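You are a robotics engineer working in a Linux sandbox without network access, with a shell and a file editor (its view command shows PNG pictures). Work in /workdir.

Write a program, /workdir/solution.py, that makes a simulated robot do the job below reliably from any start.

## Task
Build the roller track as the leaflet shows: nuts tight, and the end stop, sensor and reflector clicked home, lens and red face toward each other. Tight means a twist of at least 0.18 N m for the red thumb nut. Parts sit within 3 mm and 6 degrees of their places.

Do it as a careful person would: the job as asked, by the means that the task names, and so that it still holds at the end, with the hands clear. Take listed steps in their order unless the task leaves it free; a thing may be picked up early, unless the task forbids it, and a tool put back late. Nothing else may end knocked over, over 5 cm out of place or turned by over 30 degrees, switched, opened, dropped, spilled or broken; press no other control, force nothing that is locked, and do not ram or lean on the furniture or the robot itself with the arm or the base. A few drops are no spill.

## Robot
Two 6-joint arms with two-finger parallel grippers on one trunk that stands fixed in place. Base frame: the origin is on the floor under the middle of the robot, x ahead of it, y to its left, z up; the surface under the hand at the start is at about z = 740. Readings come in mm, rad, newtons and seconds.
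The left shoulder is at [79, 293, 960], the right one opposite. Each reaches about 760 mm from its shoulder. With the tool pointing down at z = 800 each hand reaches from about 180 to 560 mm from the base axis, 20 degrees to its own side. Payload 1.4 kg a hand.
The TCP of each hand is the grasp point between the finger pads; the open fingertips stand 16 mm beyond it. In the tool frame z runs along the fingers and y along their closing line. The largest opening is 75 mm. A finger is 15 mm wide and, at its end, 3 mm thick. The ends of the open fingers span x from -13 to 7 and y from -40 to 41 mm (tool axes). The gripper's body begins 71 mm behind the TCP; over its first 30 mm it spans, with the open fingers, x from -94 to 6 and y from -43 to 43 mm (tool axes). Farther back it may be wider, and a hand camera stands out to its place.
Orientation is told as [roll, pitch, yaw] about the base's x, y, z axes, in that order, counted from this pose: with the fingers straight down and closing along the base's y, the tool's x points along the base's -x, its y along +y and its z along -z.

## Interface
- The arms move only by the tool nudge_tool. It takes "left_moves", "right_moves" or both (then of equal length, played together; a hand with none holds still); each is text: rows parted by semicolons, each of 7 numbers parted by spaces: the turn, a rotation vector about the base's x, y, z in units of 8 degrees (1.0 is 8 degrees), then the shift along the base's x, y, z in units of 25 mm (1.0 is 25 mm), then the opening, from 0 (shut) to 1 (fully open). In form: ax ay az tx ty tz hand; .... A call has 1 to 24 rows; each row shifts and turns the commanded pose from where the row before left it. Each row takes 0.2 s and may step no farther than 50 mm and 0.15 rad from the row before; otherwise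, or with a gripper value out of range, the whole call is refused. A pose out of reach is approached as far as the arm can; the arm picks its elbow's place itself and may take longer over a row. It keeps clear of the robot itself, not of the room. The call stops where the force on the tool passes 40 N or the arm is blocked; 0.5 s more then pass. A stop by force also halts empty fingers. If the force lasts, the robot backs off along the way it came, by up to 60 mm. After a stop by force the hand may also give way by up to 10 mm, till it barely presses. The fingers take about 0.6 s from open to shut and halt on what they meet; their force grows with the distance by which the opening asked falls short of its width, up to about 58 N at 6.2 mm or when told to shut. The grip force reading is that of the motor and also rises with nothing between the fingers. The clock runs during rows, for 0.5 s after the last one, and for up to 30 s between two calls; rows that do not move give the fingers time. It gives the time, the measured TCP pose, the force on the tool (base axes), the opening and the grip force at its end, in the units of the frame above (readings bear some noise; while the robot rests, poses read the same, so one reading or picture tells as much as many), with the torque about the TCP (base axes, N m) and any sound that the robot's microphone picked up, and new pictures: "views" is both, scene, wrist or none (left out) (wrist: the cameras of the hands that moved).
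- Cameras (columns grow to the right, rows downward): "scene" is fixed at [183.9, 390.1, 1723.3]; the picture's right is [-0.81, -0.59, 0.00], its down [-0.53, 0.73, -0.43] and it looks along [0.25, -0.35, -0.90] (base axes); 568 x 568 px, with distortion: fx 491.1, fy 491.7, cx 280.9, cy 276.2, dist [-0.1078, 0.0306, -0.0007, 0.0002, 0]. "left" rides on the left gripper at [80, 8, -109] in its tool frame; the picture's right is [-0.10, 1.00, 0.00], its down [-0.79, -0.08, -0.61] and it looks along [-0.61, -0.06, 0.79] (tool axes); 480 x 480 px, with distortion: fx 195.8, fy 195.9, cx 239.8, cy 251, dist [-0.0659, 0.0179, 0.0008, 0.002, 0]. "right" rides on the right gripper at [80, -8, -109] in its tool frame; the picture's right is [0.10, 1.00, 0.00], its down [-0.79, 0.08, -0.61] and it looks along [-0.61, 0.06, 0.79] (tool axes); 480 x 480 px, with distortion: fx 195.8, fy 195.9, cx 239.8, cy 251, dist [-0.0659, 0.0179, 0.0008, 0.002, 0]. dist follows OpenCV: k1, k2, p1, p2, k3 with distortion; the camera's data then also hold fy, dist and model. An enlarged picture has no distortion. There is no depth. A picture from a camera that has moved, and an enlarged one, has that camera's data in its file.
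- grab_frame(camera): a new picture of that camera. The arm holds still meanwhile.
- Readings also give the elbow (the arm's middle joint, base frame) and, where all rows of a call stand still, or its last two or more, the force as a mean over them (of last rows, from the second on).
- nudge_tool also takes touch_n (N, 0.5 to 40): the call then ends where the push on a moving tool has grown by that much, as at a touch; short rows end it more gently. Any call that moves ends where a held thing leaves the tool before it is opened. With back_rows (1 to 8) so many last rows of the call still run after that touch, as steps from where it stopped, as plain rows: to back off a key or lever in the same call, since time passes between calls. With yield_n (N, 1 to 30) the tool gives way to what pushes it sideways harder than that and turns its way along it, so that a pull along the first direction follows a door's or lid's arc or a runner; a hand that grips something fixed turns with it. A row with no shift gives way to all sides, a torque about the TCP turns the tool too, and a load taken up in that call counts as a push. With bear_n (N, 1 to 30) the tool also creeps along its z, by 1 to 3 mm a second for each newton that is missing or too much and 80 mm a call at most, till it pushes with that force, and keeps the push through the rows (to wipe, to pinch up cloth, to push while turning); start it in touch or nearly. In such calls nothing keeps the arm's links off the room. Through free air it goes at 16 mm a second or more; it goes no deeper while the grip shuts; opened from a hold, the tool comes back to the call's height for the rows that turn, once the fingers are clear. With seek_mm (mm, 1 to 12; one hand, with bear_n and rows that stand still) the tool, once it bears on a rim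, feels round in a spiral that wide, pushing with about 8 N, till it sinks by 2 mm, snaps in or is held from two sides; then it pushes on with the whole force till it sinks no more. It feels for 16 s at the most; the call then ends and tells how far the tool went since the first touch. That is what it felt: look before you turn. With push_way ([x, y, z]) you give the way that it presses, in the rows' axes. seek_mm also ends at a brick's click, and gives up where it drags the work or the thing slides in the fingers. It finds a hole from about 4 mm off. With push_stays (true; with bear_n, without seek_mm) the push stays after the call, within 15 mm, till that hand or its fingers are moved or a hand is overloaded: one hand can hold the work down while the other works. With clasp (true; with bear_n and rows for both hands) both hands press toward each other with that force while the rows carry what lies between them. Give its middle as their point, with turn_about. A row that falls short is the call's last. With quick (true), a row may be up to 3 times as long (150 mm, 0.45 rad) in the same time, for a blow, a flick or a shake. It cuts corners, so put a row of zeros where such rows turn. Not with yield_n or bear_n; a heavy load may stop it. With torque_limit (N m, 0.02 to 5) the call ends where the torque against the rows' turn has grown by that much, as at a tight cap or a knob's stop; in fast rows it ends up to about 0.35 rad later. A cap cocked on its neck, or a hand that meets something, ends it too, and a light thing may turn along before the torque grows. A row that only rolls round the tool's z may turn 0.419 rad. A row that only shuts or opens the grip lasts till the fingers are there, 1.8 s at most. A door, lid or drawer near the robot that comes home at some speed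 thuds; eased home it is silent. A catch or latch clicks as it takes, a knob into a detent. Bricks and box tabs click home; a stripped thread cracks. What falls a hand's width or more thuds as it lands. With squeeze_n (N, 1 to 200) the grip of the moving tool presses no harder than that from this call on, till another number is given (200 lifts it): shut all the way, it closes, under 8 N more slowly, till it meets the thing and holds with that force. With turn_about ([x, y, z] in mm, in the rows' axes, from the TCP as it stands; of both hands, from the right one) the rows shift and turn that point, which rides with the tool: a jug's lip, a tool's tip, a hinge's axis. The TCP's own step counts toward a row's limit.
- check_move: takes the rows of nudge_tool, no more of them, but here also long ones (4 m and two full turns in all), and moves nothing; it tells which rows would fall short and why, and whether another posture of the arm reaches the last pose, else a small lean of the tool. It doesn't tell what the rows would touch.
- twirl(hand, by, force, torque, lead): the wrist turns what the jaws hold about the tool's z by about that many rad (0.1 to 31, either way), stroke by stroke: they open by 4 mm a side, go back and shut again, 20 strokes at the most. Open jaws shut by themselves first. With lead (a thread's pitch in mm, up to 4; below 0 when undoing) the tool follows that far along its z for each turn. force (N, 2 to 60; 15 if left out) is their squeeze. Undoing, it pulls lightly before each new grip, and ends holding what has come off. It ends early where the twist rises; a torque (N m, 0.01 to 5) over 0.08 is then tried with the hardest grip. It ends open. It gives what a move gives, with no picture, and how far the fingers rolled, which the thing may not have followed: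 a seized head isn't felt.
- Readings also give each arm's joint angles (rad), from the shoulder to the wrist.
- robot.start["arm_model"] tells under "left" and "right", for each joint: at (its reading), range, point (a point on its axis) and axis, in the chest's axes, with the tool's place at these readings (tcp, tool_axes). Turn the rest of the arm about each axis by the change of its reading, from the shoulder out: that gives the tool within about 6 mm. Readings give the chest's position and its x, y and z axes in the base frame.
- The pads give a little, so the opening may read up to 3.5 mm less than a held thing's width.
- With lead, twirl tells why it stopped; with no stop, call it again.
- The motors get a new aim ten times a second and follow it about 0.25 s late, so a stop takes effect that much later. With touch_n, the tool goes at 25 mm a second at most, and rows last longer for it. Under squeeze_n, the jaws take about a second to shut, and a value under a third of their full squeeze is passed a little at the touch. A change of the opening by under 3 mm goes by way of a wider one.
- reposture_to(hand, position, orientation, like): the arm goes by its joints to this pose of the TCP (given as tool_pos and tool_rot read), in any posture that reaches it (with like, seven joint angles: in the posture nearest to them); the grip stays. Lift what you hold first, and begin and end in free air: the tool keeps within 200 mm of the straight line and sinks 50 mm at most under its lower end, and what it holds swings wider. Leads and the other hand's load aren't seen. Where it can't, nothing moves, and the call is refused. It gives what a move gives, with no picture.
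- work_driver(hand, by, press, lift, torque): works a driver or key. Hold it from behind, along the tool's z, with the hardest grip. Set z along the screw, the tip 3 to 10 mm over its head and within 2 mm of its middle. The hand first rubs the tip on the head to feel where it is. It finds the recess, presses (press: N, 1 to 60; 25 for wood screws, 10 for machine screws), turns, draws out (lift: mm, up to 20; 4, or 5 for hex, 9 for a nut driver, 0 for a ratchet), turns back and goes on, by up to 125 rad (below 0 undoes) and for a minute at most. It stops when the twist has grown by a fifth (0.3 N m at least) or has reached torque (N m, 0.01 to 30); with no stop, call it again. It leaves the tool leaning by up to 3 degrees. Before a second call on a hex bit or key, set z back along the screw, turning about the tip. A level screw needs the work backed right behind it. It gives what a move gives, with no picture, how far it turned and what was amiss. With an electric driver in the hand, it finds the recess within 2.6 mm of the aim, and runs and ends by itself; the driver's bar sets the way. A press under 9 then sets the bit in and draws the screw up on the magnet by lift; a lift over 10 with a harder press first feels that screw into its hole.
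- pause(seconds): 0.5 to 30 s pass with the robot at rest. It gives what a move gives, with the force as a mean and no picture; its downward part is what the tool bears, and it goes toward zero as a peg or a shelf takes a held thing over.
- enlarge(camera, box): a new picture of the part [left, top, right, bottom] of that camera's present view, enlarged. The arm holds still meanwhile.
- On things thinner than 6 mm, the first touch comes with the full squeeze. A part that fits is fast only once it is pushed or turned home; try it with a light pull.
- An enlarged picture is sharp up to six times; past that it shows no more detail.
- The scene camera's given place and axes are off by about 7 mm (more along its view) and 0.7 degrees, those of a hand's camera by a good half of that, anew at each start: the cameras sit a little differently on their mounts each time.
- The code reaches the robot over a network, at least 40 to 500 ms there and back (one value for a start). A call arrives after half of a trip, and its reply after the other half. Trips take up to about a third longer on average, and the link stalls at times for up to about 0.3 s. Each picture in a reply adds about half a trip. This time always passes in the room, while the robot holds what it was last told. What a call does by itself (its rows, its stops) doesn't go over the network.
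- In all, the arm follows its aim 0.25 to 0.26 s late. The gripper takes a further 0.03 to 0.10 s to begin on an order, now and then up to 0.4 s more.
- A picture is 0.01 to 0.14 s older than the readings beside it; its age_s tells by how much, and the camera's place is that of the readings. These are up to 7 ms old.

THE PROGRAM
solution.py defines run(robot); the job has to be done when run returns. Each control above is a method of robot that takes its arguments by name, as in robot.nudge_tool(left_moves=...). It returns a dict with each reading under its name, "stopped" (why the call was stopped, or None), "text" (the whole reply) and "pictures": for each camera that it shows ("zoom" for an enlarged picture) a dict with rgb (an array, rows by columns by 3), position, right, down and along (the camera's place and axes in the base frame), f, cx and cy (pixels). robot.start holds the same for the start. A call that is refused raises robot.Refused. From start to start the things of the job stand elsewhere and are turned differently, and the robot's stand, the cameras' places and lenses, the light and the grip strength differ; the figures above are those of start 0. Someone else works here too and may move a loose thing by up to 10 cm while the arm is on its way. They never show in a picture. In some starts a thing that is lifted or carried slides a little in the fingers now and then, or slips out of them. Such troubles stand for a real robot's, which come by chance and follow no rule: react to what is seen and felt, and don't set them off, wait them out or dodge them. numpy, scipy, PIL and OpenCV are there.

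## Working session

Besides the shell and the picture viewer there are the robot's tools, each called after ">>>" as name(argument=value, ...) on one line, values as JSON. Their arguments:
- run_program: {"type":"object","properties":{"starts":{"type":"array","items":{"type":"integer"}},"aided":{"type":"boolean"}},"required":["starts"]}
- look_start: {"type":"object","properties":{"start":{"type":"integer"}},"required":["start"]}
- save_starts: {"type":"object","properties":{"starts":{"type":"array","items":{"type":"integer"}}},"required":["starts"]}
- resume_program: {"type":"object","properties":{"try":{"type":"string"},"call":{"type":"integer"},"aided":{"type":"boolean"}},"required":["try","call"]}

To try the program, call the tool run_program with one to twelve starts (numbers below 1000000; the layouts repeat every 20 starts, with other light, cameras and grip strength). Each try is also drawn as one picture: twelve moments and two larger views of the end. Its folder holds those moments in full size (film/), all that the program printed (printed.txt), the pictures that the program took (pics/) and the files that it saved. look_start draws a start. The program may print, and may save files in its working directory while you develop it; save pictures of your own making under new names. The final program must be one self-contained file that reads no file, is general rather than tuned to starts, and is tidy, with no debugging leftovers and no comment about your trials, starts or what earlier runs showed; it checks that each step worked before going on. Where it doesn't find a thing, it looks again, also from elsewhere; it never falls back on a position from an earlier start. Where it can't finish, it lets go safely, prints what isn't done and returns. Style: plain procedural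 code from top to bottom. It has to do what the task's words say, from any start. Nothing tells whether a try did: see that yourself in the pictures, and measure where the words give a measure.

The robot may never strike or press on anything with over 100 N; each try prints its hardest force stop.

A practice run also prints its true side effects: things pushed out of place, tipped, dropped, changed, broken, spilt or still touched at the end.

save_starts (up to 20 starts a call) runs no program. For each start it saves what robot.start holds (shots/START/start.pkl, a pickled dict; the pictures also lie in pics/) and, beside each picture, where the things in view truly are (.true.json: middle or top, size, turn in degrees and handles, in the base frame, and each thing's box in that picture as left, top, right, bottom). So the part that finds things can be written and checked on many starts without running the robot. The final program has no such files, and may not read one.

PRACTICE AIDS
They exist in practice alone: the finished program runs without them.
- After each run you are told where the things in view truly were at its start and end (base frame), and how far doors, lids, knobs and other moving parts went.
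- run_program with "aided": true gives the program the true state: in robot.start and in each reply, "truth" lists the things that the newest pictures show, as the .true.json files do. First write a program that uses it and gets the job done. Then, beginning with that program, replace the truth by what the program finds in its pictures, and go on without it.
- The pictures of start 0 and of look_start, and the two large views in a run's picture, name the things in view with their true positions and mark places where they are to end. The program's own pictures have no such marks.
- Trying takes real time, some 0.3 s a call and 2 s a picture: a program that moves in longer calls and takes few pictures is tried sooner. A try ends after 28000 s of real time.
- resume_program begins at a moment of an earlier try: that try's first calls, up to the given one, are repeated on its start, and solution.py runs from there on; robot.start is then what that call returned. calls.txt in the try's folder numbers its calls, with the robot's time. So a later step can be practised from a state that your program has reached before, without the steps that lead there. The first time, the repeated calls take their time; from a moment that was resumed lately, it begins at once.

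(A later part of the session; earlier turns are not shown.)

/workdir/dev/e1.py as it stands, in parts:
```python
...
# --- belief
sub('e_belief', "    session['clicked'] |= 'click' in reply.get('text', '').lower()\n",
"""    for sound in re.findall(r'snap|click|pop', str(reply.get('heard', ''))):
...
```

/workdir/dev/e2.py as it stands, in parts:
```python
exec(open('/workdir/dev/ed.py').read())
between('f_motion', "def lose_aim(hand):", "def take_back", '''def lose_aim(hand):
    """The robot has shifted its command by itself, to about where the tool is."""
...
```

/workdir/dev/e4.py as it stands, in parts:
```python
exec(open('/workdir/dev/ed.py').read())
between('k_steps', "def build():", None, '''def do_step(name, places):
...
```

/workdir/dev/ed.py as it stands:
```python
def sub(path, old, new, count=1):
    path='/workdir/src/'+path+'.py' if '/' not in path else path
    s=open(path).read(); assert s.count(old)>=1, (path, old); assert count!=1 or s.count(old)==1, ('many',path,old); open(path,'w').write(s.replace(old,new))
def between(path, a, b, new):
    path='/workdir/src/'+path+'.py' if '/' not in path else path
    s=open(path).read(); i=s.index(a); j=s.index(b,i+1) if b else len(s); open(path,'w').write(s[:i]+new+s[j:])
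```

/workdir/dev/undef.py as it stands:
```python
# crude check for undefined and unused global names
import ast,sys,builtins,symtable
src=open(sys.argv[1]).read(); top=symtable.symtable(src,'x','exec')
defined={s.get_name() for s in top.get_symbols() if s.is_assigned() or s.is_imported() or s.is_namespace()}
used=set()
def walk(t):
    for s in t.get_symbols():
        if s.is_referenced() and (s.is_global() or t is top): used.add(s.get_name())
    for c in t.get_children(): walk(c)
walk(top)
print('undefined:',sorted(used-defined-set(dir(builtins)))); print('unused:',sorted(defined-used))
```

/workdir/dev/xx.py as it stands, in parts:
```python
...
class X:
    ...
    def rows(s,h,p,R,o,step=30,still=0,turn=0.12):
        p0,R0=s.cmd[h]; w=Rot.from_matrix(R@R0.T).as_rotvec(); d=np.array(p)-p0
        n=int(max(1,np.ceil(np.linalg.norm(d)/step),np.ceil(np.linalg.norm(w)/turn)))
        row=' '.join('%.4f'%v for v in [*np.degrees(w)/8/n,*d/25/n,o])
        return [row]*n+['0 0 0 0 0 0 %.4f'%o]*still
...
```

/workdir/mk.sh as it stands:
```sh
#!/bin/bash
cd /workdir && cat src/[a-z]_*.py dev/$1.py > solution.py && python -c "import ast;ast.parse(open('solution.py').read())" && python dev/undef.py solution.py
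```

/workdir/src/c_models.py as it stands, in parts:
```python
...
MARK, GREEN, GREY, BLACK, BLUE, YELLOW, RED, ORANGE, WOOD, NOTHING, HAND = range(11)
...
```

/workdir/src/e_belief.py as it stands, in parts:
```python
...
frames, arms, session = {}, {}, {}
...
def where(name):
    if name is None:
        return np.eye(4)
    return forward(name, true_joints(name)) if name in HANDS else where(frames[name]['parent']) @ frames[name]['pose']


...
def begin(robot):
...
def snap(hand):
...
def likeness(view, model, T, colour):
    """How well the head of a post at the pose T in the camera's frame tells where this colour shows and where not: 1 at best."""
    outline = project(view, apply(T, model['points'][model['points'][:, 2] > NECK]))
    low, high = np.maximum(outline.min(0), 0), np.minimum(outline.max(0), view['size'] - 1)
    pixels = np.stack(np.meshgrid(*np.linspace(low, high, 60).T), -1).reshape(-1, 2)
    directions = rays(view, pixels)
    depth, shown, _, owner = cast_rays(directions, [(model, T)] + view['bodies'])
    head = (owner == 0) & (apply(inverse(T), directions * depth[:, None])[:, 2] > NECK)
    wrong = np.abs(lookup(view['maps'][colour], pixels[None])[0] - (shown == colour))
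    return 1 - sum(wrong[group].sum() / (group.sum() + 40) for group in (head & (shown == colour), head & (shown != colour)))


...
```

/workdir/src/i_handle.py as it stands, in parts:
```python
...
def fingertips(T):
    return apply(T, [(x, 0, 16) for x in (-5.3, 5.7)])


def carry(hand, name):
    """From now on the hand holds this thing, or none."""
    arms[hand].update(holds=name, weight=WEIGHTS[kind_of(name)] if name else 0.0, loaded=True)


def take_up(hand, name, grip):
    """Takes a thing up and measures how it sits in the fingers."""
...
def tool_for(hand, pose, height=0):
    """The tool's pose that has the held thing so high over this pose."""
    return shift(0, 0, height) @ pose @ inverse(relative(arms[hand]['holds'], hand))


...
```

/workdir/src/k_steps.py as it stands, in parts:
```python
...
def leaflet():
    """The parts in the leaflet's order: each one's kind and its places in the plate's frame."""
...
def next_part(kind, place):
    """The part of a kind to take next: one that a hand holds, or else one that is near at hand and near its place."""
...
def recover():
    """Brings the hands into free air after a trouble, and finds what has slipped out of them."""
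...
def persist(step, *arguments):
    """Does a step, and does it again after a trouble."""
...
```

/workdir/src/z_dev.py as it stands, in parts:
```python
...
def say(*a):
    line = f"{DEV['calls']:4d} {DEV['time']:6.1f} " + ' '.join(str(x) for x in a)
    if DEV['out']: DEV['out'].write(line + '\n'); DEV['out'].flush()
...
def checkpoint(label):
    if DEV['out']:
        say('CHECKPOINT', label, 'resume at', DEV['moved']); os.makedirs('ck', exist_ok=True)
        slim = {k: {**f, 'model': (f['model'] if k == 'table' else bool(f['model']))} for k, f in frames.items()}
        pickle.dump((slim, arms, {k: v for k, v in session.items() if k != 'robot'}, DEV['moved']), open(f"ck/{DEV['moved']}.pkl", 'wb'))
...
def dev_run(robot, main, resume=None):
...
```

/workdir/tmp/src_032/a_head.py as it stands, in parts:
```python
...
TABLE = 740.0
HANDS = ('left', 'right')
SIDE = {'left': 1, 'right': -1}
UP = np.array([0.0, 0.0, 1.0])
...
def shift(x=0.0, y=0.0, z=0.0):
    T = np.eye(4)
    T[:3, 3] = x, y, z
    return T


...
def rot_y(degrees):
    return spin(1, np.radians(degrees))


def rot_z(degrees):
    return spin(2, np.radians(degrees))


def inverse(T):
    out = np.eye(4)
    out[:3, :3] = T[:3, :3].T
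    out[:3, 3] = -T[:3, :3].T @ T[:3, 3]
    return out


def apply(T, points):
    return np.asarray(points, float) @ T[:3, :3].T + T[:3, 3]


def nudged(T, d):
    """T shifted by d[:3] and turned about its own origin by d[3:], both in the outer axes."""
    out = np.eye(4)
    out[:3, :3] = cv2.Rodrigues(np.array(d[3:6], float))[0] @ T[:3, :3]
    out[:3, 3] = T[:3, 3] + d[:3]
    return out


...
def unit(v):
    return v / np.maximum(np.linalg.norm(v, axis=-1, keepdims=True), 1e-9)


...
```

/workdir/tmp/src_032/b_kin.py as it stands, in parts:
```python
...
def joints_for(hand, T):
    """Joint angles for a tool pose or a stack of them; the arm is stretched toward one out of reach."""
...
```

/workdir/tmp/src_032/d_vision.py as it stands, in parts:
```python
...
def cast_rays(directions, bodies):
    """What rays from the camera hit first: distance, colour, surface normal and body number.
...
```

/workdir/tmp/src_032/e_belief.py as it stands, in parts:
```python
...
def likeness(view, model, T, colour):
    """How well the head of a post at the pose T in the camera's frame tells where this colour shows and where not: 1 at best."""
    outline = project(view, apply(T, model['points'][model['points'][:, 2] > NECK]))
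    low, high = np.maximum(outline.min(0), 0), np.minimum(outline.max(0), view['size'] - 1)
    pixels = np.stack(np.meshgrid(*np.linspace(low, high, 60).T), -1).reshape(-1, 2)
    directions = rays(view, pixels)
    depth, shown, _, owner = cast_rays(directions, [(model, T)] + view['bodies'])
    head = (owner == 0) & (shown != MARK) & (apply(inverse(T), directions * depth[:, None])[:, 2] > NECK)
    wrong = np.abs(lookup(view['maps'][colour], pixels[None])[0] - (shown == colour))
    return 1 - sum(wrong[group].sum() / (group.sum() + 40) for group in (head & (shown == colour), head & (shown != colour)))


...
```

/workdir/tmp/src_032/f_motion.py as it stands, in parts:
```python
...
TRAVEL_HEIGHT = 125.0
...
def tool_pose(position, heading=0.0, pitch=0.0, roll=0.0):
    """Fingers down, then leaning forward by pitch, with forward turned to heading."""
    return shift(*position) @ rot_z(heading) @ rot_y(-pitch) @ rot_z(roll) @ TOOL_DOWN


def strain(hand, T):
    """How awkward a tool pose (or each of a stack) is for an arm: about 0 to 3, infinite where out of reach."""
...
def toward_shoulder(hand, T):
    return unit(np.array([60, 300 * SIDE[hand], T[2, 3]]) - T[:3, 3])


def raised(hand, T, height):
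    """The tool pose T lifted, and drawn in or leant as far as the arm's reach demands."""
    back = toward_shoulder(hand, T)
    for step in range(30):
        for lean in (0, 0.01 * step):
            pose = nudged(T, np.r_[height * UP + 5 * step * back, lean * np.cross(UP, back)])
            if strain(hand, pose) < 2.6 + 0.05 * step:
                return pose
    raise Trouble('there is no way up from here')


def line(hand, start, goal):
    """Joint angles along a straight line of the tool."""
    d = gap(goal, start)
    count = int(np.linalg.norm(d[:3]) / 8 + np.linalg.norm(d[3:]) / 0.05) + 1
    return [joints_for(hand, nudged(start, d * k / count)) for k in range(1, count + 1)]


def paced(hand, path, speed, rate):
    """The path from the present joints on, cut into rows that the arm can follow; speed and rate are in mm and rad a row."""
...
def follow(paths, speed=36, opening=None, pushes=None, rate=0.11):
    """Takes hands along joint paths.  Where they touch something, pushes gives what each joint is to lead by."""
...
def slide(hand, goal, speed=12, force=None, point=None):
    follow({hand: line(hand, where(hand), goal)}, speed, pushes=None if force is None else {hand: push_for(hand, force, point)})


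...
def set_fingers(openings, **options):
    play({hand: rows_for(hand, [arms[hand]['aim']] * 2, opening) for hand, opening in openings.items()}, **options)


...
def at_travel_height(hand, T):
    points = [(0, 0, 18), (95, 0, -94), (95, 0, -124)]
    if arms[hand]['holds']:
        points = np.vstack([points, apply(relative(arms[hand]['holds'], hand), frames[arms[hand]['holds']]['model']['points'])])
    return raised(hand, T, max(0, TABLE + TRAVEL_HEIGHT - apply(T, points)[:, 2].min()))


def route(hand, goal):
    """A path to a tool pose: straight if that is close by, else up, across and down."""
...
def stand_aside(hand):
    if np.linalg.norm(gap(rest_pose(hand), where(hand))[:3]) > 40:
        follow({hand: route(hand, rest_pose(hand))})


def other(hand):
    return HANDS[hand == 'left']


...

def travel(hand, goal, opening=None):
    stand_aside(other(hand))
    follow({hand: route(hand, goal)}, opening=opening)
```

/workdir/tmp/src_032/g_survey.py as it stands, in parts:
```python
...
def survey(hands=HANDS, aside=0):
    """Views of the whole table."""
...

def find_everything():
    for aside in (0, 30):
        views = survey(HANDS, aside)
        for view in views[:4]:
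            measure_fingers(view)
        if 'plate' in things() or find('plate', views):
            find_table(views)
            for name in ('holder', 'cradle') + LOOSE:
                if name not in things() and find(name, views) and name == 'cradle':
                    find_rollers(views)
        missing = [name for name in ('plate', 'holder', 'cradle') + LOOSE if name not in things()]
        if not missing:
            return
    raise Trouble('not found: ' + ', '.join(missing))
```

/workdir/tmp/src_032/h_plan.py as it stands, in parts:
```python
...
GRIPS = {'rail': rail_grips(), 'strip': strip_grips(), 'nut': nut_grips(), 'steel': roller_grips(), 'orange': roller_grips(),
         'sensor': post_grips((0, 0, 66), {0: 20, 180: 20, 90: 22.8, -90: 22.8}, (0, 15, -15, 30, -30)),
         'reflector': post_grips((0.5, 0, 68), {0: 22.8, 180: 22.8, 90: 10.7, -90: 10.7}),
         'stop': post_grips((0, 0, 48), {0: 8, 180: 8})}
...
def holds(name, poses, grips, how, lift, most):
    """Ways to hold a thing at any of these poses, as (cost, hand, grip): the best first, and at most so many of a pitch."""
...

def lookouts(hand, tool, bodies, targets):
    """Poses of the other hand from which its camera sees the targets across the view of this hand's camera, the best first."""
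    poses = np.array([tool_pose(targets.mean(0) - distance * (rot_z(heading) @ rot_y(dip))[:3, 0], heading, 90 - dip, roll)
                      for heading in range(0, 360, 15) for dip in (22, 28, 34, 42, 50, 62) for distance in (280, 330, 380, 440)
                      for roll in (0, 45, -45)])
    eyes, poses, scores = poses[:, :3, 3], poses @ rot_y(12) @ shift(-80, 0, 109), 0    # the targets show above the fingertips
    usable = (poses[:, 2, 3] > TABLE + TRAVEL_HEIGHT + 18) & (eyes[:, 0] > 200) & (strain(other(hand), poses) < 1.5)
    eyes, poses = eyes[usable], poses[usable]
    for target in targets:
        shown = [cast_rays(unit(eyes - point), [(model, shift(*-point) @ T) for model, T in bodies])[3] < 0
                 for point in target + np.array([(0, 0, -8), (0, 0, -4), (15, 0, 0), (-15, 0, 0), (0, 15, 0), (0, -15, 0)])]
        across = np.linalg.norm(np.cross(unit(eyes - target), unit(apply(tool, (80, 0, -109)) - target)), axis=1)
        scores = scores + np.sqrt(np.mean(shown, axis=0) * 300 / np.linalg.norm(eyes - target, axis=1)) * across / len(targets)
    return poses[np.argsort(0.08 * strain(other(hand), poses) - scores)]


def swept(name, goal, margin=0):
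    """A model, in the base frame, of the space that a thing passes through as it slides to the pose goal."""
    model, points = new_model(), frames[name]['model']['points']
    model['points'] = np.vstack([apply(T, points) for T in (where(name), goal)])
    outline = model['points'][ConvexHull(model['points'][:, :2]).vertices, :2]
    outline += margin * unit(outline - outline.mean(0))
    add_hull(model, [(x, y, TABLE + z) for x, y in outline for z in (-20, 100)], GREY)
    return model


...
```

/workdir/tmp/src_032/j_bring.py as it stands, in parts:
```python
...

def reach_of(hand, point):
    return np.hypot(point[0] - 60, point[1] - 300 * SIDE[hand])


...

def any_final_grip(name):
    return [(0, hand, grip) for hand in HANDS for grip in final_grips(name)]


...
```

View /workdir/tmp/a.png

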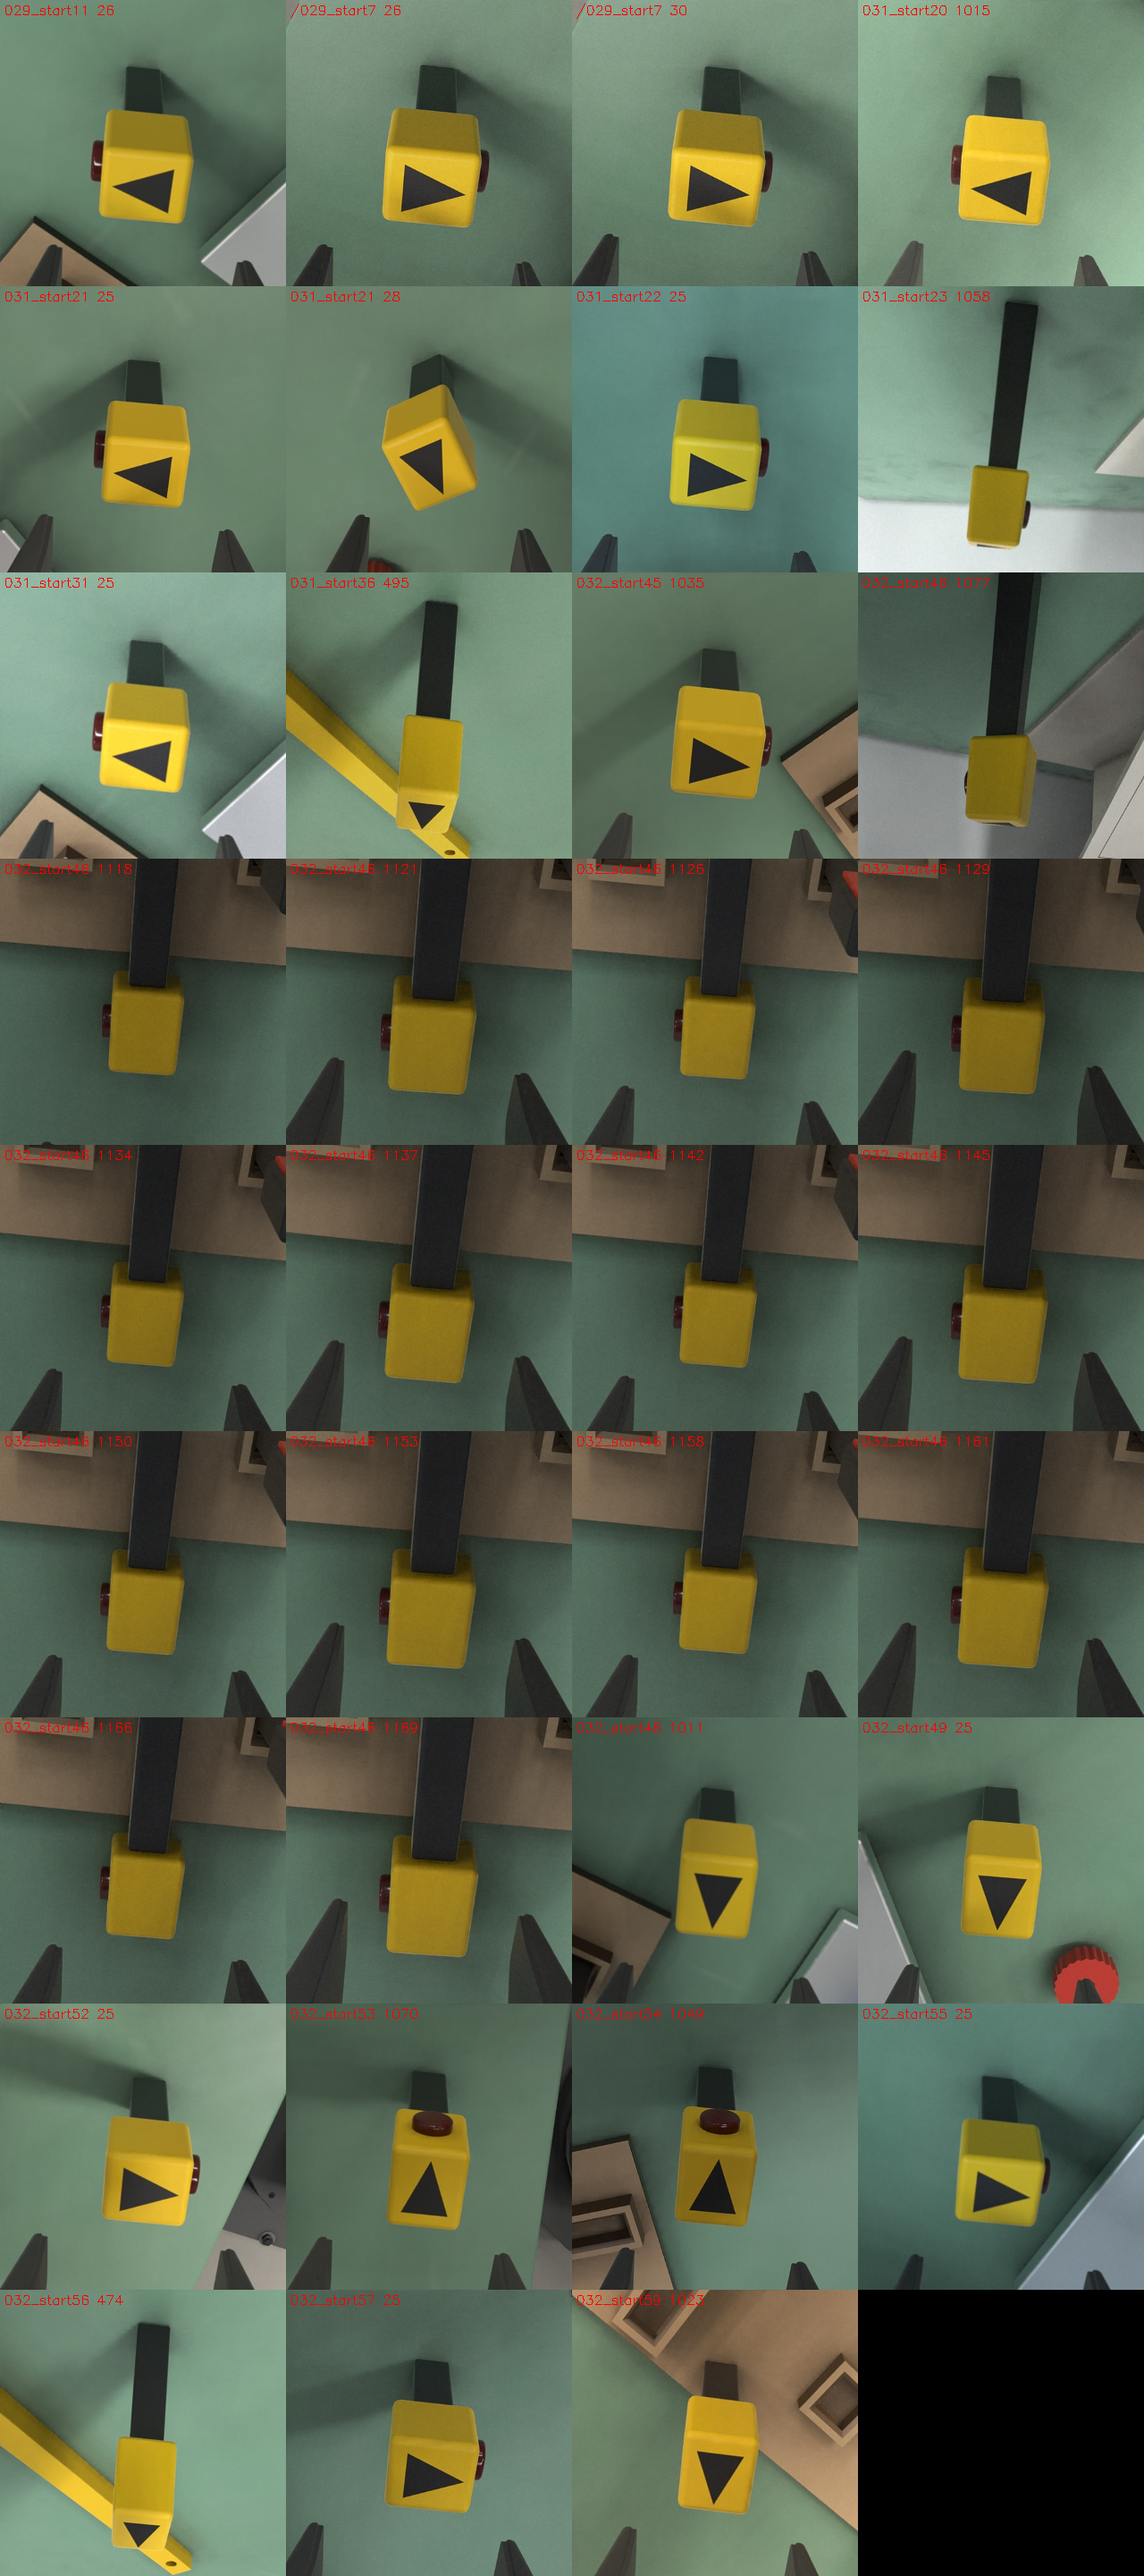

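```bash
cd /workdir && python - <<'E'
exec(open('dev/ed.py').read())
sub('e_belief',"head = (owner == 0) & (apply","head = (owner == 0) & (shown != MARK) & (apply")
between('f_motion',"def raised(","def line(",'''def raised(hand, T, height):
    """The tool pose T lifted, and drawn in, leant or rolled back as far as the arm's reach demands."""
    back, unroll = toward_shoulder(hand, T), SIDE[hand] * np.sign(joints_for(hand, T)[5])
    for step in range(30):
        for lean, roll in ((0, 0), (step, 0), (step, step)):
            pose = nudged(T, np.r_[height * UP + 5 * step * back, 0.01 * lean * np.cross(UP, back)]) @ rot_z(roll * unroll)
            if strain(hand, pose) < 2.6 + 0.05 * step:
                return pose
    return shift(*height * (UP + back)) @ T


''')
sub('f_motion',"""def travel(hand, goal, opening=None):
    stand_aside(other(hand))
    follow({hand: route(hand, goal)}, opening=opening)
""",'''def travel(hand, goal, opening=None):
    stand_aside(other(hand))
    follow({hand: route(hand, goal)}, opening=opening)


def reach_of(hand, point):
    return np.hypot(point[0] - 60, point[1] - 300 * SIDE[hand])


def reach_to(point):
    return min(reach_of(hand, point) for hand in HANDS)


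def camera_poses(hand, target, dips, distances):
    """Places of a hand's camera, and its tool poses in free air, from which the target shows above the fingertips."""
    poses = np.array([tool_pose(target - distance * (rot_z(heading) @ rot_y(dip))[:3, 0], heading, 90 - dip, roll)
                      for heading in range(0, 360, 15) for dip in dips for distance in distances for roll in (0, 45, -45)])
    eyes, poses = poses[:, :3, 3], poses @ rot_y(12) @ shift(-80, 0, 109)
    usable = (poses[:, 2, 3] > TABLE + TRAVEL_HEIGHT + 18) & (eyes[:, 0] > 200) & (strain(hand, poses) < 1.5)
    return eyes[usable], poses[usable]


def viewpoints(target, count):
    """The nearer hand, and tool poses from which it looks down on the target from different sides."""
    hand = min(HANDS, key=lambda hand: reach_of(hand, target) + 200 * bool(arms[hand]['holds']))
    eyes, poses = camera_poses(hand, target, (30, 38, 46, 55, 65, 78), (290, 350, 430, 520))
    ways, apart, chosen = unit(eyes - target), 0.7, []
    merits = ways[:, 2] - np.linalg.norm(eyes - target, axis=1) / 900 - 0.2 * strain(hand, poses)
    for _ in range(count if len(poses) else 0):
        chosen.append(np.argmax(merits + 1.5 * apart))
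        apart = np.minimum(apart, np.linalg.norm(ways - ways[chosen[-1]], axis=1))
    return hand, poses[chosen]
''')
between('j_bring',"def reach_of(","def any_final_grip(","")
between('h_plan',"def lookouts(","def swept(",'''def lookouts(hand, tool, bodies, targets):
    """Poses of the other hand from which its camera sees the targets across the view of this hand's camera, the best first."""
    eyes, poses = camera_poses(other(hand), targets.mean(0), (22, 28, 34, 42, 50, 62), (280, 330, 380, 440))
    scores = 0
    for target in targets:
        shown = [cast_rays(unit(eyes - point), [(model, shift(*-point) @ T) for model, T in bodies])[3] < 0
                 for point in target + np.array([(0, 0, -8), (0, 0, -4), (15, 0, 0), (-15, 0, 0), (0, 15, 0), (0, -15, 0)])]
        across = np.linalg.norm(np.cross(unit(eyes - target), unit(apply(tool, (80, 0, -109)) - target)), axis=1)
        scores = scores + np.sqrt(np.mean(shown, axis=0) * 300 / np.linalg.norm(eyes - target, axis=1)) * across / len(targets)
    return poses[np.argsort(0.08 * strain(other(hand), poses) - scores)]


''')
sub('g_survey',"""def find_everything():""",'''def overview(target):
    """Views of a place from several sides."""
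    hand, poses = viewpoints(target, 3)
    views = []
    for pose in poses:
        travel(hand, pose)
        views.append(snap(hand))
    return views


def find_everything():''')
E
cat > dev/s5.py <<'E'
def main(robot):
    begin(robot); find_everything()
    persist(bring_plate)
    rng=np.random.default_rng(int(abs(robot.start['left_tool_pos'][0])*10)); steps=leaflet()
    for kind,k in (('rail',0),('steel',2),('strip',9),('nut',11),('orange',7),('stop',15),('sensor',16),('reflector',17),('nut',13),('steel',4),('rail',1),('strip',10)):
        try:
            if rng.random()<0.25: continue
            name=next_part(kind,steps[k][1][0]); opts=holds(name,[where(name)],GRIPS[kind],'taken',20,1)
            if not opts or opts[0][0]>2: continue
            _,hand,grip=opts[0]; take_up(hand,name,grip)
            goal=at_travel_height(hand,raised(hand,min((tool_for(hand,where('plate')@p) for p in steps[k][1]),key=lambda T:min(strain(hand,T),9)),60))
            if strain(hand,goal)>3: goal=tool_pose((420,100*SIDE[hand],900),-20*SIDE[hand],10)
            stand_aside(other(hand)); rows=paced(hand,route(hand,goal),20,0.06); f=rng.uniform(0.0,1.0)**1.5
            follow({hand:list(rows[:int(f*len(rows))+1])})
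            say('DROP',name,'%.2f'%f,where(name)[:3,3]); last=where(name)
            set_fingers({hand:arms[hand]['width']+8}); carry(hand,None); session['robot'].pause(seconds=2.5)
            frames[name].update(parent='table',pose=inverse(where('table'))@last,model=None)
            slide(hand,raised(hand,where(hand),30)); checkpoint('dropped '+name)
            overview(np.r_[last[:2,3],TABLE+10]); say('SEEN',name)
        except (Trouble,ValueError) as e:
            say('TROUBLE',e)
            for h in HANDS:
                if arms[h]['holds']: set_fingers({h:50}); frames[arms[h]['holds']].update(parent='table',model=None); carry(h,None)
            recover()
    checkpoint('last'); survey()
def run(robot): dev_run(robot, main)
E
./mk.sh s5
```

```text
undefined: []
unused: ['clear_hands', 'do_step', 'run', 'sigmas_of']
```

>>> run_program(starts=[0,1,8,9,12,13,15,17])

```text
start 0: the program ran to its end; ended at 463 s after 238 calls; force stops 0; side effects: none; picture: runs/034_start0/film.png
truly, at the start (base frame, mm): notched rail middle [576.0, 264.0, 757.0], turned 90.0 degrees; guide strip middle [585.0, -435.0, 746.0], turned -91.0 degrees; notched rail middle [690.0, 228.0, 757.0], turned -92.0 degrees; guide strip middle [633.0, -439.0, 746.0], turned -85.0 degrees; steel roller middle [447.0, 334.0, 760.0], turned -87.0 degrees; steel roller middle [443.0, 406.0, 760.0], turned -87.0 degrees; steel roller middle [453.0, 191.0, 760.0], turned -87.0 degrees; steel roller middle [448.0, 298.0, 760.0], turned -87.0 degrees; orange roller middle [451.0, 227.0, 760.0], turned -87.0 degrees; steel roller middle [450.0, 263.0, 760.0], turned -87.0 degrees; orange roller middle [445.0, 370.0, 760.0], turned -87.0 degrees; red thumb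 nut middle [714.0, -304.0, 747.0], turned -17.0 degrees; red thumb nut middle [729.0, -128.0, 747.0], turned 149.0 degrees; red thumb nut middle [324.0, -303.0, 747.0], turned 20.0 degrees; red thumb nut middle [429.0, -575.0, 747.0], turned -2.0 degrees; end stop middle [428.0, -454.0, 776.0], turned -89.0 degrees
truly, at the end (base frame, mm): notched rail middle [450.0, -42.0, 769.0], turned -90.0 degrees; guide strip middle [586.0, -435.0, 746.0], turned -91.0 degrees; notched rail middle [690.0, 228.0, 757.0], turned -92.0 degrees; guide strip middle [633.0, -439.0, 746.0], turned -85.0 degrees; steel roller middle [447.0, 334.0, 760.0], turned -87.0 degrees; steel roller middle [443.0, 406.0, 760.0], turned -87.0 degrees; steel roller middle [462.0, 139.0, 749.0], turned -87.0 degrees; steel roller middle [448.0, 298.0, 760.0], turned -87.0 degrees; orange roller middle [449.0, 226.0, 760.0], turned -88.0 degrees; steel roller middle [453.0, 263.0, 760.0], turned -88.0 degrees; orange roller middle [445.0, 370.0, 760.0], turned -87.0 degrees; red thumb nut middle [714.0, -304.0, 747.0], turned -17.0 degrees; red thumb nut middle [729.0, -128.0, 747.0], turned 149.0 degrees; red thumb nut middle [322.0, -300.0, 747.0], turned 19.0 degrees; red thumb nut middle [429.0, -575.0, 747.0], turned -2.0 degrees; end stop middle [428.0, -454.0, 776.0], turned -89.0 degrees
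real 486 s

start 1: the program ran to its end; ended at 613 s after 322 calls; force stops 0; side effects: none; picture: runs/034_start1/film.png
truly, at the start (base frame, mm): notched rail middle [699.0, 367.0, 757.0], turned 83.0 degrees; guide strip middle [745.0, -322.0, 746.0], turned -96.0 degrees; notched rail middle [575.0, 439.0, 757.0], turned -64.0 degrees; guide strip middle [584.0, -351.0, 746.0], turned 94.0 degrees; steel roller middle [390.0, 458.0, 760.0], turned -89.0 degrees; steel roller middle [388.0, 530.0, 760.0], turned -89.0 degrees; steel roller middle [393.0, 315.0, 760.0], turned -89.0 degrees; steel roller middle [390.0, 422.0, 760.0], turned -89.0 degrees; orange roller middle [392.0, 350.0, 760.0], turned -89.0 degrees; steel roller middle [391.0, 387.0, 760.0], turned -89.0 degrees; orange roller middle [389.0, 494.0, 760.0], turned -89.0 degrees; red thumb nut middle [368.0, -212.0, 747.0], turned -75.0 degrees; red thumb nut middle [345.0, -321.0, 747.0], turned -101.0 degrees; red thumb nut middle [380.0, 31.0, 747.0], turned -146.0 degrees; red thumb nut middle [641.0, -171.0, 747.0], turned -104.0 degrees; end stop middle [470.0, -338.0, 776.0], turned -105.0 degrees
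truly, at the end (base frame, mm): notched rail middle [698.0, 366.0, 757.0], turned 83.0 degrees; guide strip middle [745.0, -322.0, 746.0], turned -96.0 degrees; notched rail middle [523.0, 78.0, 827.0], turned -88.0 degrees; guide strip middle [593.0, -288.0, 750.0], turned 118.0 degrees; steel roller middle [390.0, 458.0, 760.0], turned -89.0 degrees; steel roller middle [388.0, 530.0, 760.0], turned -89.0 degrees; steel roller middle [396.0, 314.0, 760.0], turned -89.0 degrees; steel roller middle [390.0, 422.0, 760.0], turned -89.0 degrees; orange roller middle [392.0, 350.0, 760.0], turned -89.0 degrees; steel roller middle [440.0, 287.0, 749.0], turned 90.0 degrees; orange roller middle [389.0, 494.0, 760.0], turned -89.0 degrees; red thumb nut middle [368.0, -212.0, 747.0], turned -75.0 degrees; red thumb nut middle [350.0, -322.0, 747.0], turned -101.0 degrees; red thumb nut middle [406.0, -152.0, 747.0], turned -162.0 degrees; red thumb nut middle [641.0, -171.0, 747.0], turned -104.0 degrees; end stop middle [463.0, -363.0, 754.0], turned 75.0 degrees
real 660 s

start 8: the program ran to its end; ended at 511 s after 318 calls; force stops 0; side effects: none; picture: runs/034_start8/film.png
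truly, at the start (base frame, mm): notched rail middle [541.0, 359.0, 757.0], turned -93.0 degrees; guide strip middle [609.0, -408.0, 746.0], turned -88.0 degrees; notched rail middle [735.0, 349.0, 757.0], turned 178.0 degrees; guide strip middle [686.0, -141.0, 746.0], turned -84.0 degrees; steel roller middle [404.0, 365.0, 760.0], turned -98.0 degrees; steel roller middle [413.0, 436.0, 760.0], turned -98.0 degrees; steel roller middle [385.0, 223.0, 760.0], turned -98.0 degrees; steel roller middle [399.0, 329.0, 760.0], turned -98.0 degrees; orange roller middle [389.0, 258.0, 760.0], turned -98.0 degrees; steel roller middle [394.0, 294.0, 760.0], turned -98.0 degrees; orange roller middle [408.0, 401.0, 760.0], turned -98.0 degrees; red thumb nut middle [511.0, -389.0, 747.0], turned -126.0 degrees; red thumb nut middle [377.0, 58.0, 747.0], turned 151.0 degrees; red thumb nut middle [368.0, -98.0, 747.0], turned 100.0 degrees; red thumb nut middle [365.0, -496.0, 747.0], turned 139.0 degrees; end stop middle [409.0, -418.0, 776.0], turned -91.0 degrees
truly, at the end (base frame, mm): notched rail middle [517.0, 182.0, 766.0], turned -36.0 degrees; guide strip middle [588.0, -303.0, 746.0], turned -32.0 degrees; notched rail middle [726.0, 341.0, 757.0], turned 180.0 degrees; guide strip middle [686.0, -141.0, 746.0], turned -84.0 degrees; steel roller middle [404.0, 366.0, 760.0], turned -98.0 degrees; steel roller middle [414.0, 438.0, 760.0], turned -98.0 degrees; steel roller middle [429.0, 108.0, 761.0], turned -93.0 degrees; steel roller middle [399.0, 331.0, 760.0], turned -98.0 degrees; orange roller middle [391.0, 258.0, 760.0], turned -98.0 degrees; steel roller middle [393.0, 303.0, 763.0], turned 92.0 degrees; orange roller middle [409.0, 402.0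, 760.0], turned -98.0 degrees; red thumb nut middle [511.0, -389.0, 747.0], turned -126.0 degrees; red thumb nut middle [489.0, 185.0, 747.0], turned 165.0 degrees; red thumb nut middle [472.0, -100.0, 759.0], turned -33.0 degrees; red thumb nut middle [365.0, -496.0, 747.0], turned 139.0 degrees; end stop middle [424.0, -431.0, 782.0], turned -91.0 degrees
real 583 s

start 9: the program ran to its end; ended at 589 s after 291 calls; force stops 0; side effects: track rail1 is still touched; picture: runs/034_start9/film.png
truly, at the start (base frame, mm): notched rail middle [746.0, 301.0, 757.0], turned -92.0 degrees; guide strip middle [622.0, -354.0, 746.0], turned -86.0 degrees; notched rail middle [602.0, 415.0, 757.0], turned -80.0 degrees; guide strip middle [712.0, -356.0, 746.0], turned 101.0 degrees; steel roller middle [467.0, 378.0, 760.0], turned -95.0 degrees; steel roller middle [473.0, 450.0, 760.0], turned -95.0 degrees; steel roller middle [455.0, 235.0, 760.0], turned -95.0 degrees; steel roller middle [464.0, 342.0, 760.0], turned -95.0 degrees; orange roller middle [458.0, 270.0, 760.0], turned -95.0 degrees; steel roller middle [461.0, 307.0, 760.0], turned -95.0 degrees; orange roller middle [470.0, 414.0, 760.0], turned -95.0 degrees; red thumb nut middle [412.0, -71.0, 747.0], turned 125.0 degrees; red thumb nut middle [378.0, -316.0, 747.0], turned 44.0 degrees; red thumb nut middle [449.0, -417.0, 747.0], turned 18.0 degrees; red thumb nut middle [553.0, -415.0, 747.0], turned 6.0 degrees; end stop middle [538.0, -338.0, 776.0], turned -67.0 degrees
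truly, at the end (base frame, mm): notched rail middle [385.0, 455.0, 962.0], turned -100.0 degrees; guide strip middle [623.0, -336.0, 746.0], turned -79.0 degrees; notched rail middle [609.0, 296.0, 757.0], turned -83.0 degrees; guide strip middle [712.0, -356.0, 746.0], turned 101.0 degrees; steel roller middle [467.0, 378.0, 760.0], turned -95.0 degrees; steel roller middle [473.0, 450.0, 760.0], turned -95.0 degrees; steel roller middle [462.0, 127.0, 761.0], turned -91.0 degrees; steel roller middle [464.0, 342.0, 760.0], turned -95.0 degrees; orange roller middle [458.0, 271.0, 760.0], turned -95.0 degrees; steel roller middle [443.0, -97.0, 761.0], turned 91.0 degrees; orange roller middle [470.0, 414.0, 760.0], turned -95.0 degrees; red thumb nut middle [413.0, -242.0, 747.0], turned 96.0 degrees; red thumb nut middle [378.0, -316.0, 747.0], turned 44.0 degrees; red thumb nut middle [449.0, -417.0, 747.0], turned 18.0 degrees; red thumb nut middle [553.0, -415.0, 747.0], turned 6.0 degrees; end stop middle [525.0, -308.0, 759.0], turned -97.0 degrees
real 639 s

start 12: the program ran to its end; ended at 654 s after 310 calls; force stops 0; side effects: none; picture: runs/034_start12/film.png
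truly, at the start (base frame, mm): notched rail middle [695.0, 317.0, 757.0], turned -84.0 degrees; guide strip middle [686.0, -400.0, 746.0], turned -96.0 degrees; notched rail middle [567.0, 362.0, 757.0], turned -67.0 degrees; guide strip middle [532.0, -354.0, 746.0], turned 90.0 degrees; steel roller middle [409.0, 347.0, 760.0], turned -86.0 degrees; steel roller middle [404.0, 419.0, 760.0], turned -86.0 degrees; steel roller middle [418.0, 204.0, 760.0], turned -86.0 degrees; steel roller middle [411.0, 311.0, 760.0], turned -86.0 degrees; orange roller middle [416.0, 240.0, 760.0], turned -86.0 degrees; steel roller middle [414.0, 276.0, 760.0], turned -86.0 degrees; orange roller middle [406.0, 383.0, 760.0], turned -86.0 degrees; red thumb nut middle [609.0, -364.0, 747.0], turned -118.0 degrees; red thumb nut middle [348.0, -204.0, 747.0], turned 105.0 degrees; red thumb nut middle [335.0, -493.0, 747.0], turned 119.0 degrees; red thumb nut middle [343.0, -371.0, 747.0], turned 56.0 degrees; end stop middle [437.0, -405.0, 776.0], turned -92.0 degrees
truly, at the end (base frame, mm): notched rail middle [695.0, 317.0, 757.0], turned -84.0 degrees; guide strip middle [686.0, -400.0, 746.0], turned -96.0 degrees; notched rail middle [557.0, 230.0, 757.0], turned -75.0 degrees; guide strip middle [510.0, -66.0, 758.0], turned -74.0 degrees; steel roller middle [409.0, 347.0, 760.0], turned -86.0 degrees; steel roller middle [404.0, 419.0, 760.0], turned -86.0 degrees; steel roller middle [415.0, -56.0, 761.0], turned -90.0 degrees; steel roller middle [411.0, 311.0, 760.0], turned -86.0 degrees; orange roller middle [432.0, 197.0, 764.0], turned -84.0 degrees; steel roller middle [423.0, 155.0, 749.0], turned 95.0 degrees; orange roller middle [407.0, 383.0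, 760.0], turned -86.0 degrees; red thumb nut middle [609.0, -364.0, 747.0], turned -118.0 degrees; red thumb nut middle [354.0, -263.0, 747.0], turned 61.0 degrees; red thumb nut middle [335.0, -493.0, 747.0], turned 119.0 degrees; red thumb nut middle [482.0, -138.0, 759.0], turned 13.0 degrees; end stop middle [455.0, -232.0, 752.0], turned -91.0 degrees
real 706 s

start 13: the program ran to its end; ended at 389 s after 241 calls; force stops 0; side effects: none; picture: runs/034_start13/film.png
truly, at the start (base frame, mm): notched rail middle [618.0, 384.0, 757.0], turned -90.0 degrees; guide strip middle [589.0, -340.0, 746.0], turned -94.0 degrees; notched rail middle [722.0, 426.0, 757.0], turned 111.0 degrees; guide strip middle [687.0, -327.0, 746.0], turned 74.0 degrees; steel roller middle [453.0, 423.0, 760.0], turned -86.0 degrees; steel roller middle [447.0, 494.0, 760.0], turned -86.0 degrees; steel roller middle [464.0, 280.0, 760.0], turned -86.0 degrees; steel roller middle [455.0, 387.0, 760.0], turned -86.0 degrees; orange roller middle [461.0, 315.0, 760.0], turned -86.0 degrees; steel roller middle [458.0, 352.0, 760.0], turned -86.0 degrees; orange roller middle [450.0, 458.0, 760.0], turned -86.0 degrees; red thumb nut middle [519.0, -198.0, 747.0], turned 84.0 degrees; red thumb nut middle [518.0, -466.0, 747.0], turned -155.0 degrees; red thumb nut middle [539.0, -323.0, 747.0], turned 17.0 degrees; red thumb nut middle [353.0, -88.0, 747.0], turned -74.0 degrees; end stop middle [431.0, -372.0, 776.0], turned -89.0 degrees
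truly, at the end (base frame, mm): notched rail middle [620.0, 383.0, 757.0], turned -90.0 degrees; guide strip middle [524.0, -46.0, 766.0], turned 58.0 degrees; notched rail middle [728.0, 429.0, 757.0], turned 111.0 degrees; guide strip middle [687.0, -327.0, 746.0], turned 74.0 degrees; steel roller middle [453.0, 423.0, 760.0], turned -86.0 degrees; steel roller middle [447.0, 494.0, 760.0], turned -86.0 degrees; steel roller middle [478.0, 131.0, 761.0], turned -88.0 degrees; steel roller middle [455.0, 387.0, 760.0], turned -86.0 degrees; orange roller middle [461.0, 315.0, 760.0], turned -86.0 degrees; steel roller middle [458.0, 352.0, 760.0], turned -86.0 degrees; orange roller middle [450.0, 458.0, 760.0], turned -86.0 degrees; red thumb nut middle [494.0, -172.0, 747.0], turned 125.0 degrees; red thumb nut middle [518.0, -466.0, 747.0], turned -155.0 degrees; red thumb nut middle [539.0, -323.0, 747.0], turned 17.0 degrees; red thumb nut middle [378.0, -178.0, 747.0], turned -136.0 degrees; end stop middle [441.0, -321.0, 776.0], turned -89.0 degrees
real 492 s

start 15: the program ran to its end; ended at 565 s after 310 calls; force stops 0; side effects: none; picture: runs/034_start15/film.png
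truly, at the start (base frame, mm): notched rail middle [605.0, 261.0, 757.0], turned -93.0 degrees; guide strip middle [696.0, -251.0, 746.0], turned 78.0 degrees; notched rail middle [661.0, 302.0, 757.0], turned 89.0 degrees; guide strip middle [599.0, -422.0, 746.0], turned 77.0 degrees; steel roller middle [435.0, 313.0, 760.0], turned -83.0 degrees; steel roller middle [426.0, 384.0, 760.0], turned -83.0 degrees; steel roller middle [453.0, 171.0, 760.0], turned -83.0 degrees; steel roller middle [440.0, 277.0, 760.0], turned -83.0 degrees; orange roller middle [449.0, 205.0, 760.0], turned -83.0 degrees; steel roller middle [444.0, 242.0, 760.0], turned -83.0 degrees; orange roller middle [431.0, 348.0, 760.0], turned -83.0 degrees; red thumb nut middle [353.0, -82.0, 747.0], turned -156.0 degrees; red thumb nut middle [489.0, -463.0, 747.0], turned 1.0 degrees; red thumb nut middle [367.0, -519.0, 747.0], turned -124.0 degrees; red thumb nut middle [462.0, -519.0, 747.0], turned -139.0 degrees; end stop middle [425.0, -455.0, 776.0], turned -90.0 degrees
truly, at the end (base frame, mm): notched rail middle [578.0, 66.0, 748.0], turned -84.0 degrees; guide strip middle [696.0, -251.0, 746.0], turned 78.0 degrees; notched rail middle [661.0, 302.0, 757.0], turned 89.0 degrees; guide strip middle [627.0, -298.0, 746.0], turned 82.0 degrees; steel roller middle [435.0, 312.0, 760.0], turned -83.0 degrees; steel roller middle [426.0, 384.0, 760.0], turned -83.0 degrees; steel roller middle [438.0, 21.0, 761.0], turned -88.0 degrees; steel roller middle [440.0, 277.0, 760.0], turned -83.0 degrees; orange roller middle [465.0, 133.0, 749.0], turned -89.0 degrees; steel roller middle [444.0, 242.0, 760.0], turned -83.0 degrees; orange roller middle [431.0, 348.0, 760.0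], turned -83.0 degrees; red thumb nut middle [483.0, -11.0, 759.0], turned 92.0 degrees; red thumb nut middle [489.0, -463.0, 747.0], turned 1.0 degrees; red thumb nut middle [297.0, -495.0, 747.0], turned -27.0 degrees; red thumb nut middle [462.0, -519.0, 747.0], turned -139.0 degrees; end stop middle [437.0, -420.0, 776.0], turned -90.0 degrees
real 642 s

start 17: the program ran to its end; ended at 507 s after 293 calls; force stops 0; side effects: none; picture: runs/034_start17/film.png
truly, at the start (base frame, mm): notched rail middle [699.0, 224.0, 757.0], turned 91.0 degrees; guide strip middle [602.0, -412.0, 746.0], turned -94.0 degrees; notched rail middle [638.0, 265.0, 757.0], turned -89.0 degrees; guide strip middle [694.0, -427.0, 746.0], turned 72.0 degrees; steel roller middle [496.0, 305.0, 760.0], turned -114.0 degrees; steel roller middle [526.0, 371.0, 760.0], turned -114.0 degrees; steel roller middle [437.0, 174.0, 760.0], turned -114.0 degrees; steel roller middle [481.0, 272.0, 760.0], turned -114.0 degrees; orange roller middle [452.0, 206.0, 760.0], turned -114.0 degrees; steel roller middle [467.0, 240.0, 760.0], turned -114.0 degrees; orange roller middle [511.0, 338.0, 760.0], turned -114.0 degrees; red thumb nut middle [677.0, -95.0, 747.0], turned 167.0 degrees; red thumb nut middle [343.0, -83.0, 747.0], turned 88.0 degrees; red thumb nut middle [685.0, -212.0, 747.0], turned -94.0 degrees; red thumb nut middle [401.0, -540.0, 747.0], turned -11.0 degrees; end stop middle [512.0, -456.0, 776.0], turned -70.0 degrees
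truly, at the end (base frame, mm): notched rail middle [699.0, 224.0, 757.0], turned 91.0 degrees; guide strip middle [582.0, -231.0, 756.0], turned -5.0 degrees; notched rail middle [625.0, 198.0, 757.0], turned -88.0 degrees; guide strip middle [694.0, -427.0, 746.0], turned 72.0 degrees; steel roller middle [496.0, 305.0, 760.0], turned -114.0 degrees; steel roller middle [526.0, 371.0, 760.0], turned -114.0 degrees; steel roller middle [436.0, 175.0, 760.0], turned -114.0 degrees; steel roller middle [481.0, 272.0, 760.0], turned -114.0 degrees; orange roller middle [448.0, 207.0, 760.0], turned -114.0 degrees; steel roller middle [450.0, 62.0, 761.0], turned -98.0 degrees; orange roller middle [511.0, 338.0, 760.0], turned -114.0 degrees; red thumb nut middle [677.0, -95.0, 747.0], turned 167.0 degrees; red thumb nut middle [379.0, -336.0, 747.0], turned 14.0 degrees; red thumb nut middle [688.0, -213.0, 750.0], turned -106.0 degrees; red thumb nut middle [401.0, -540.0, 747.0], turned -11.0 degrees; end stop middle [515.0, -466.0, 775.0], turned -70.0 degrees
real 558 s
```

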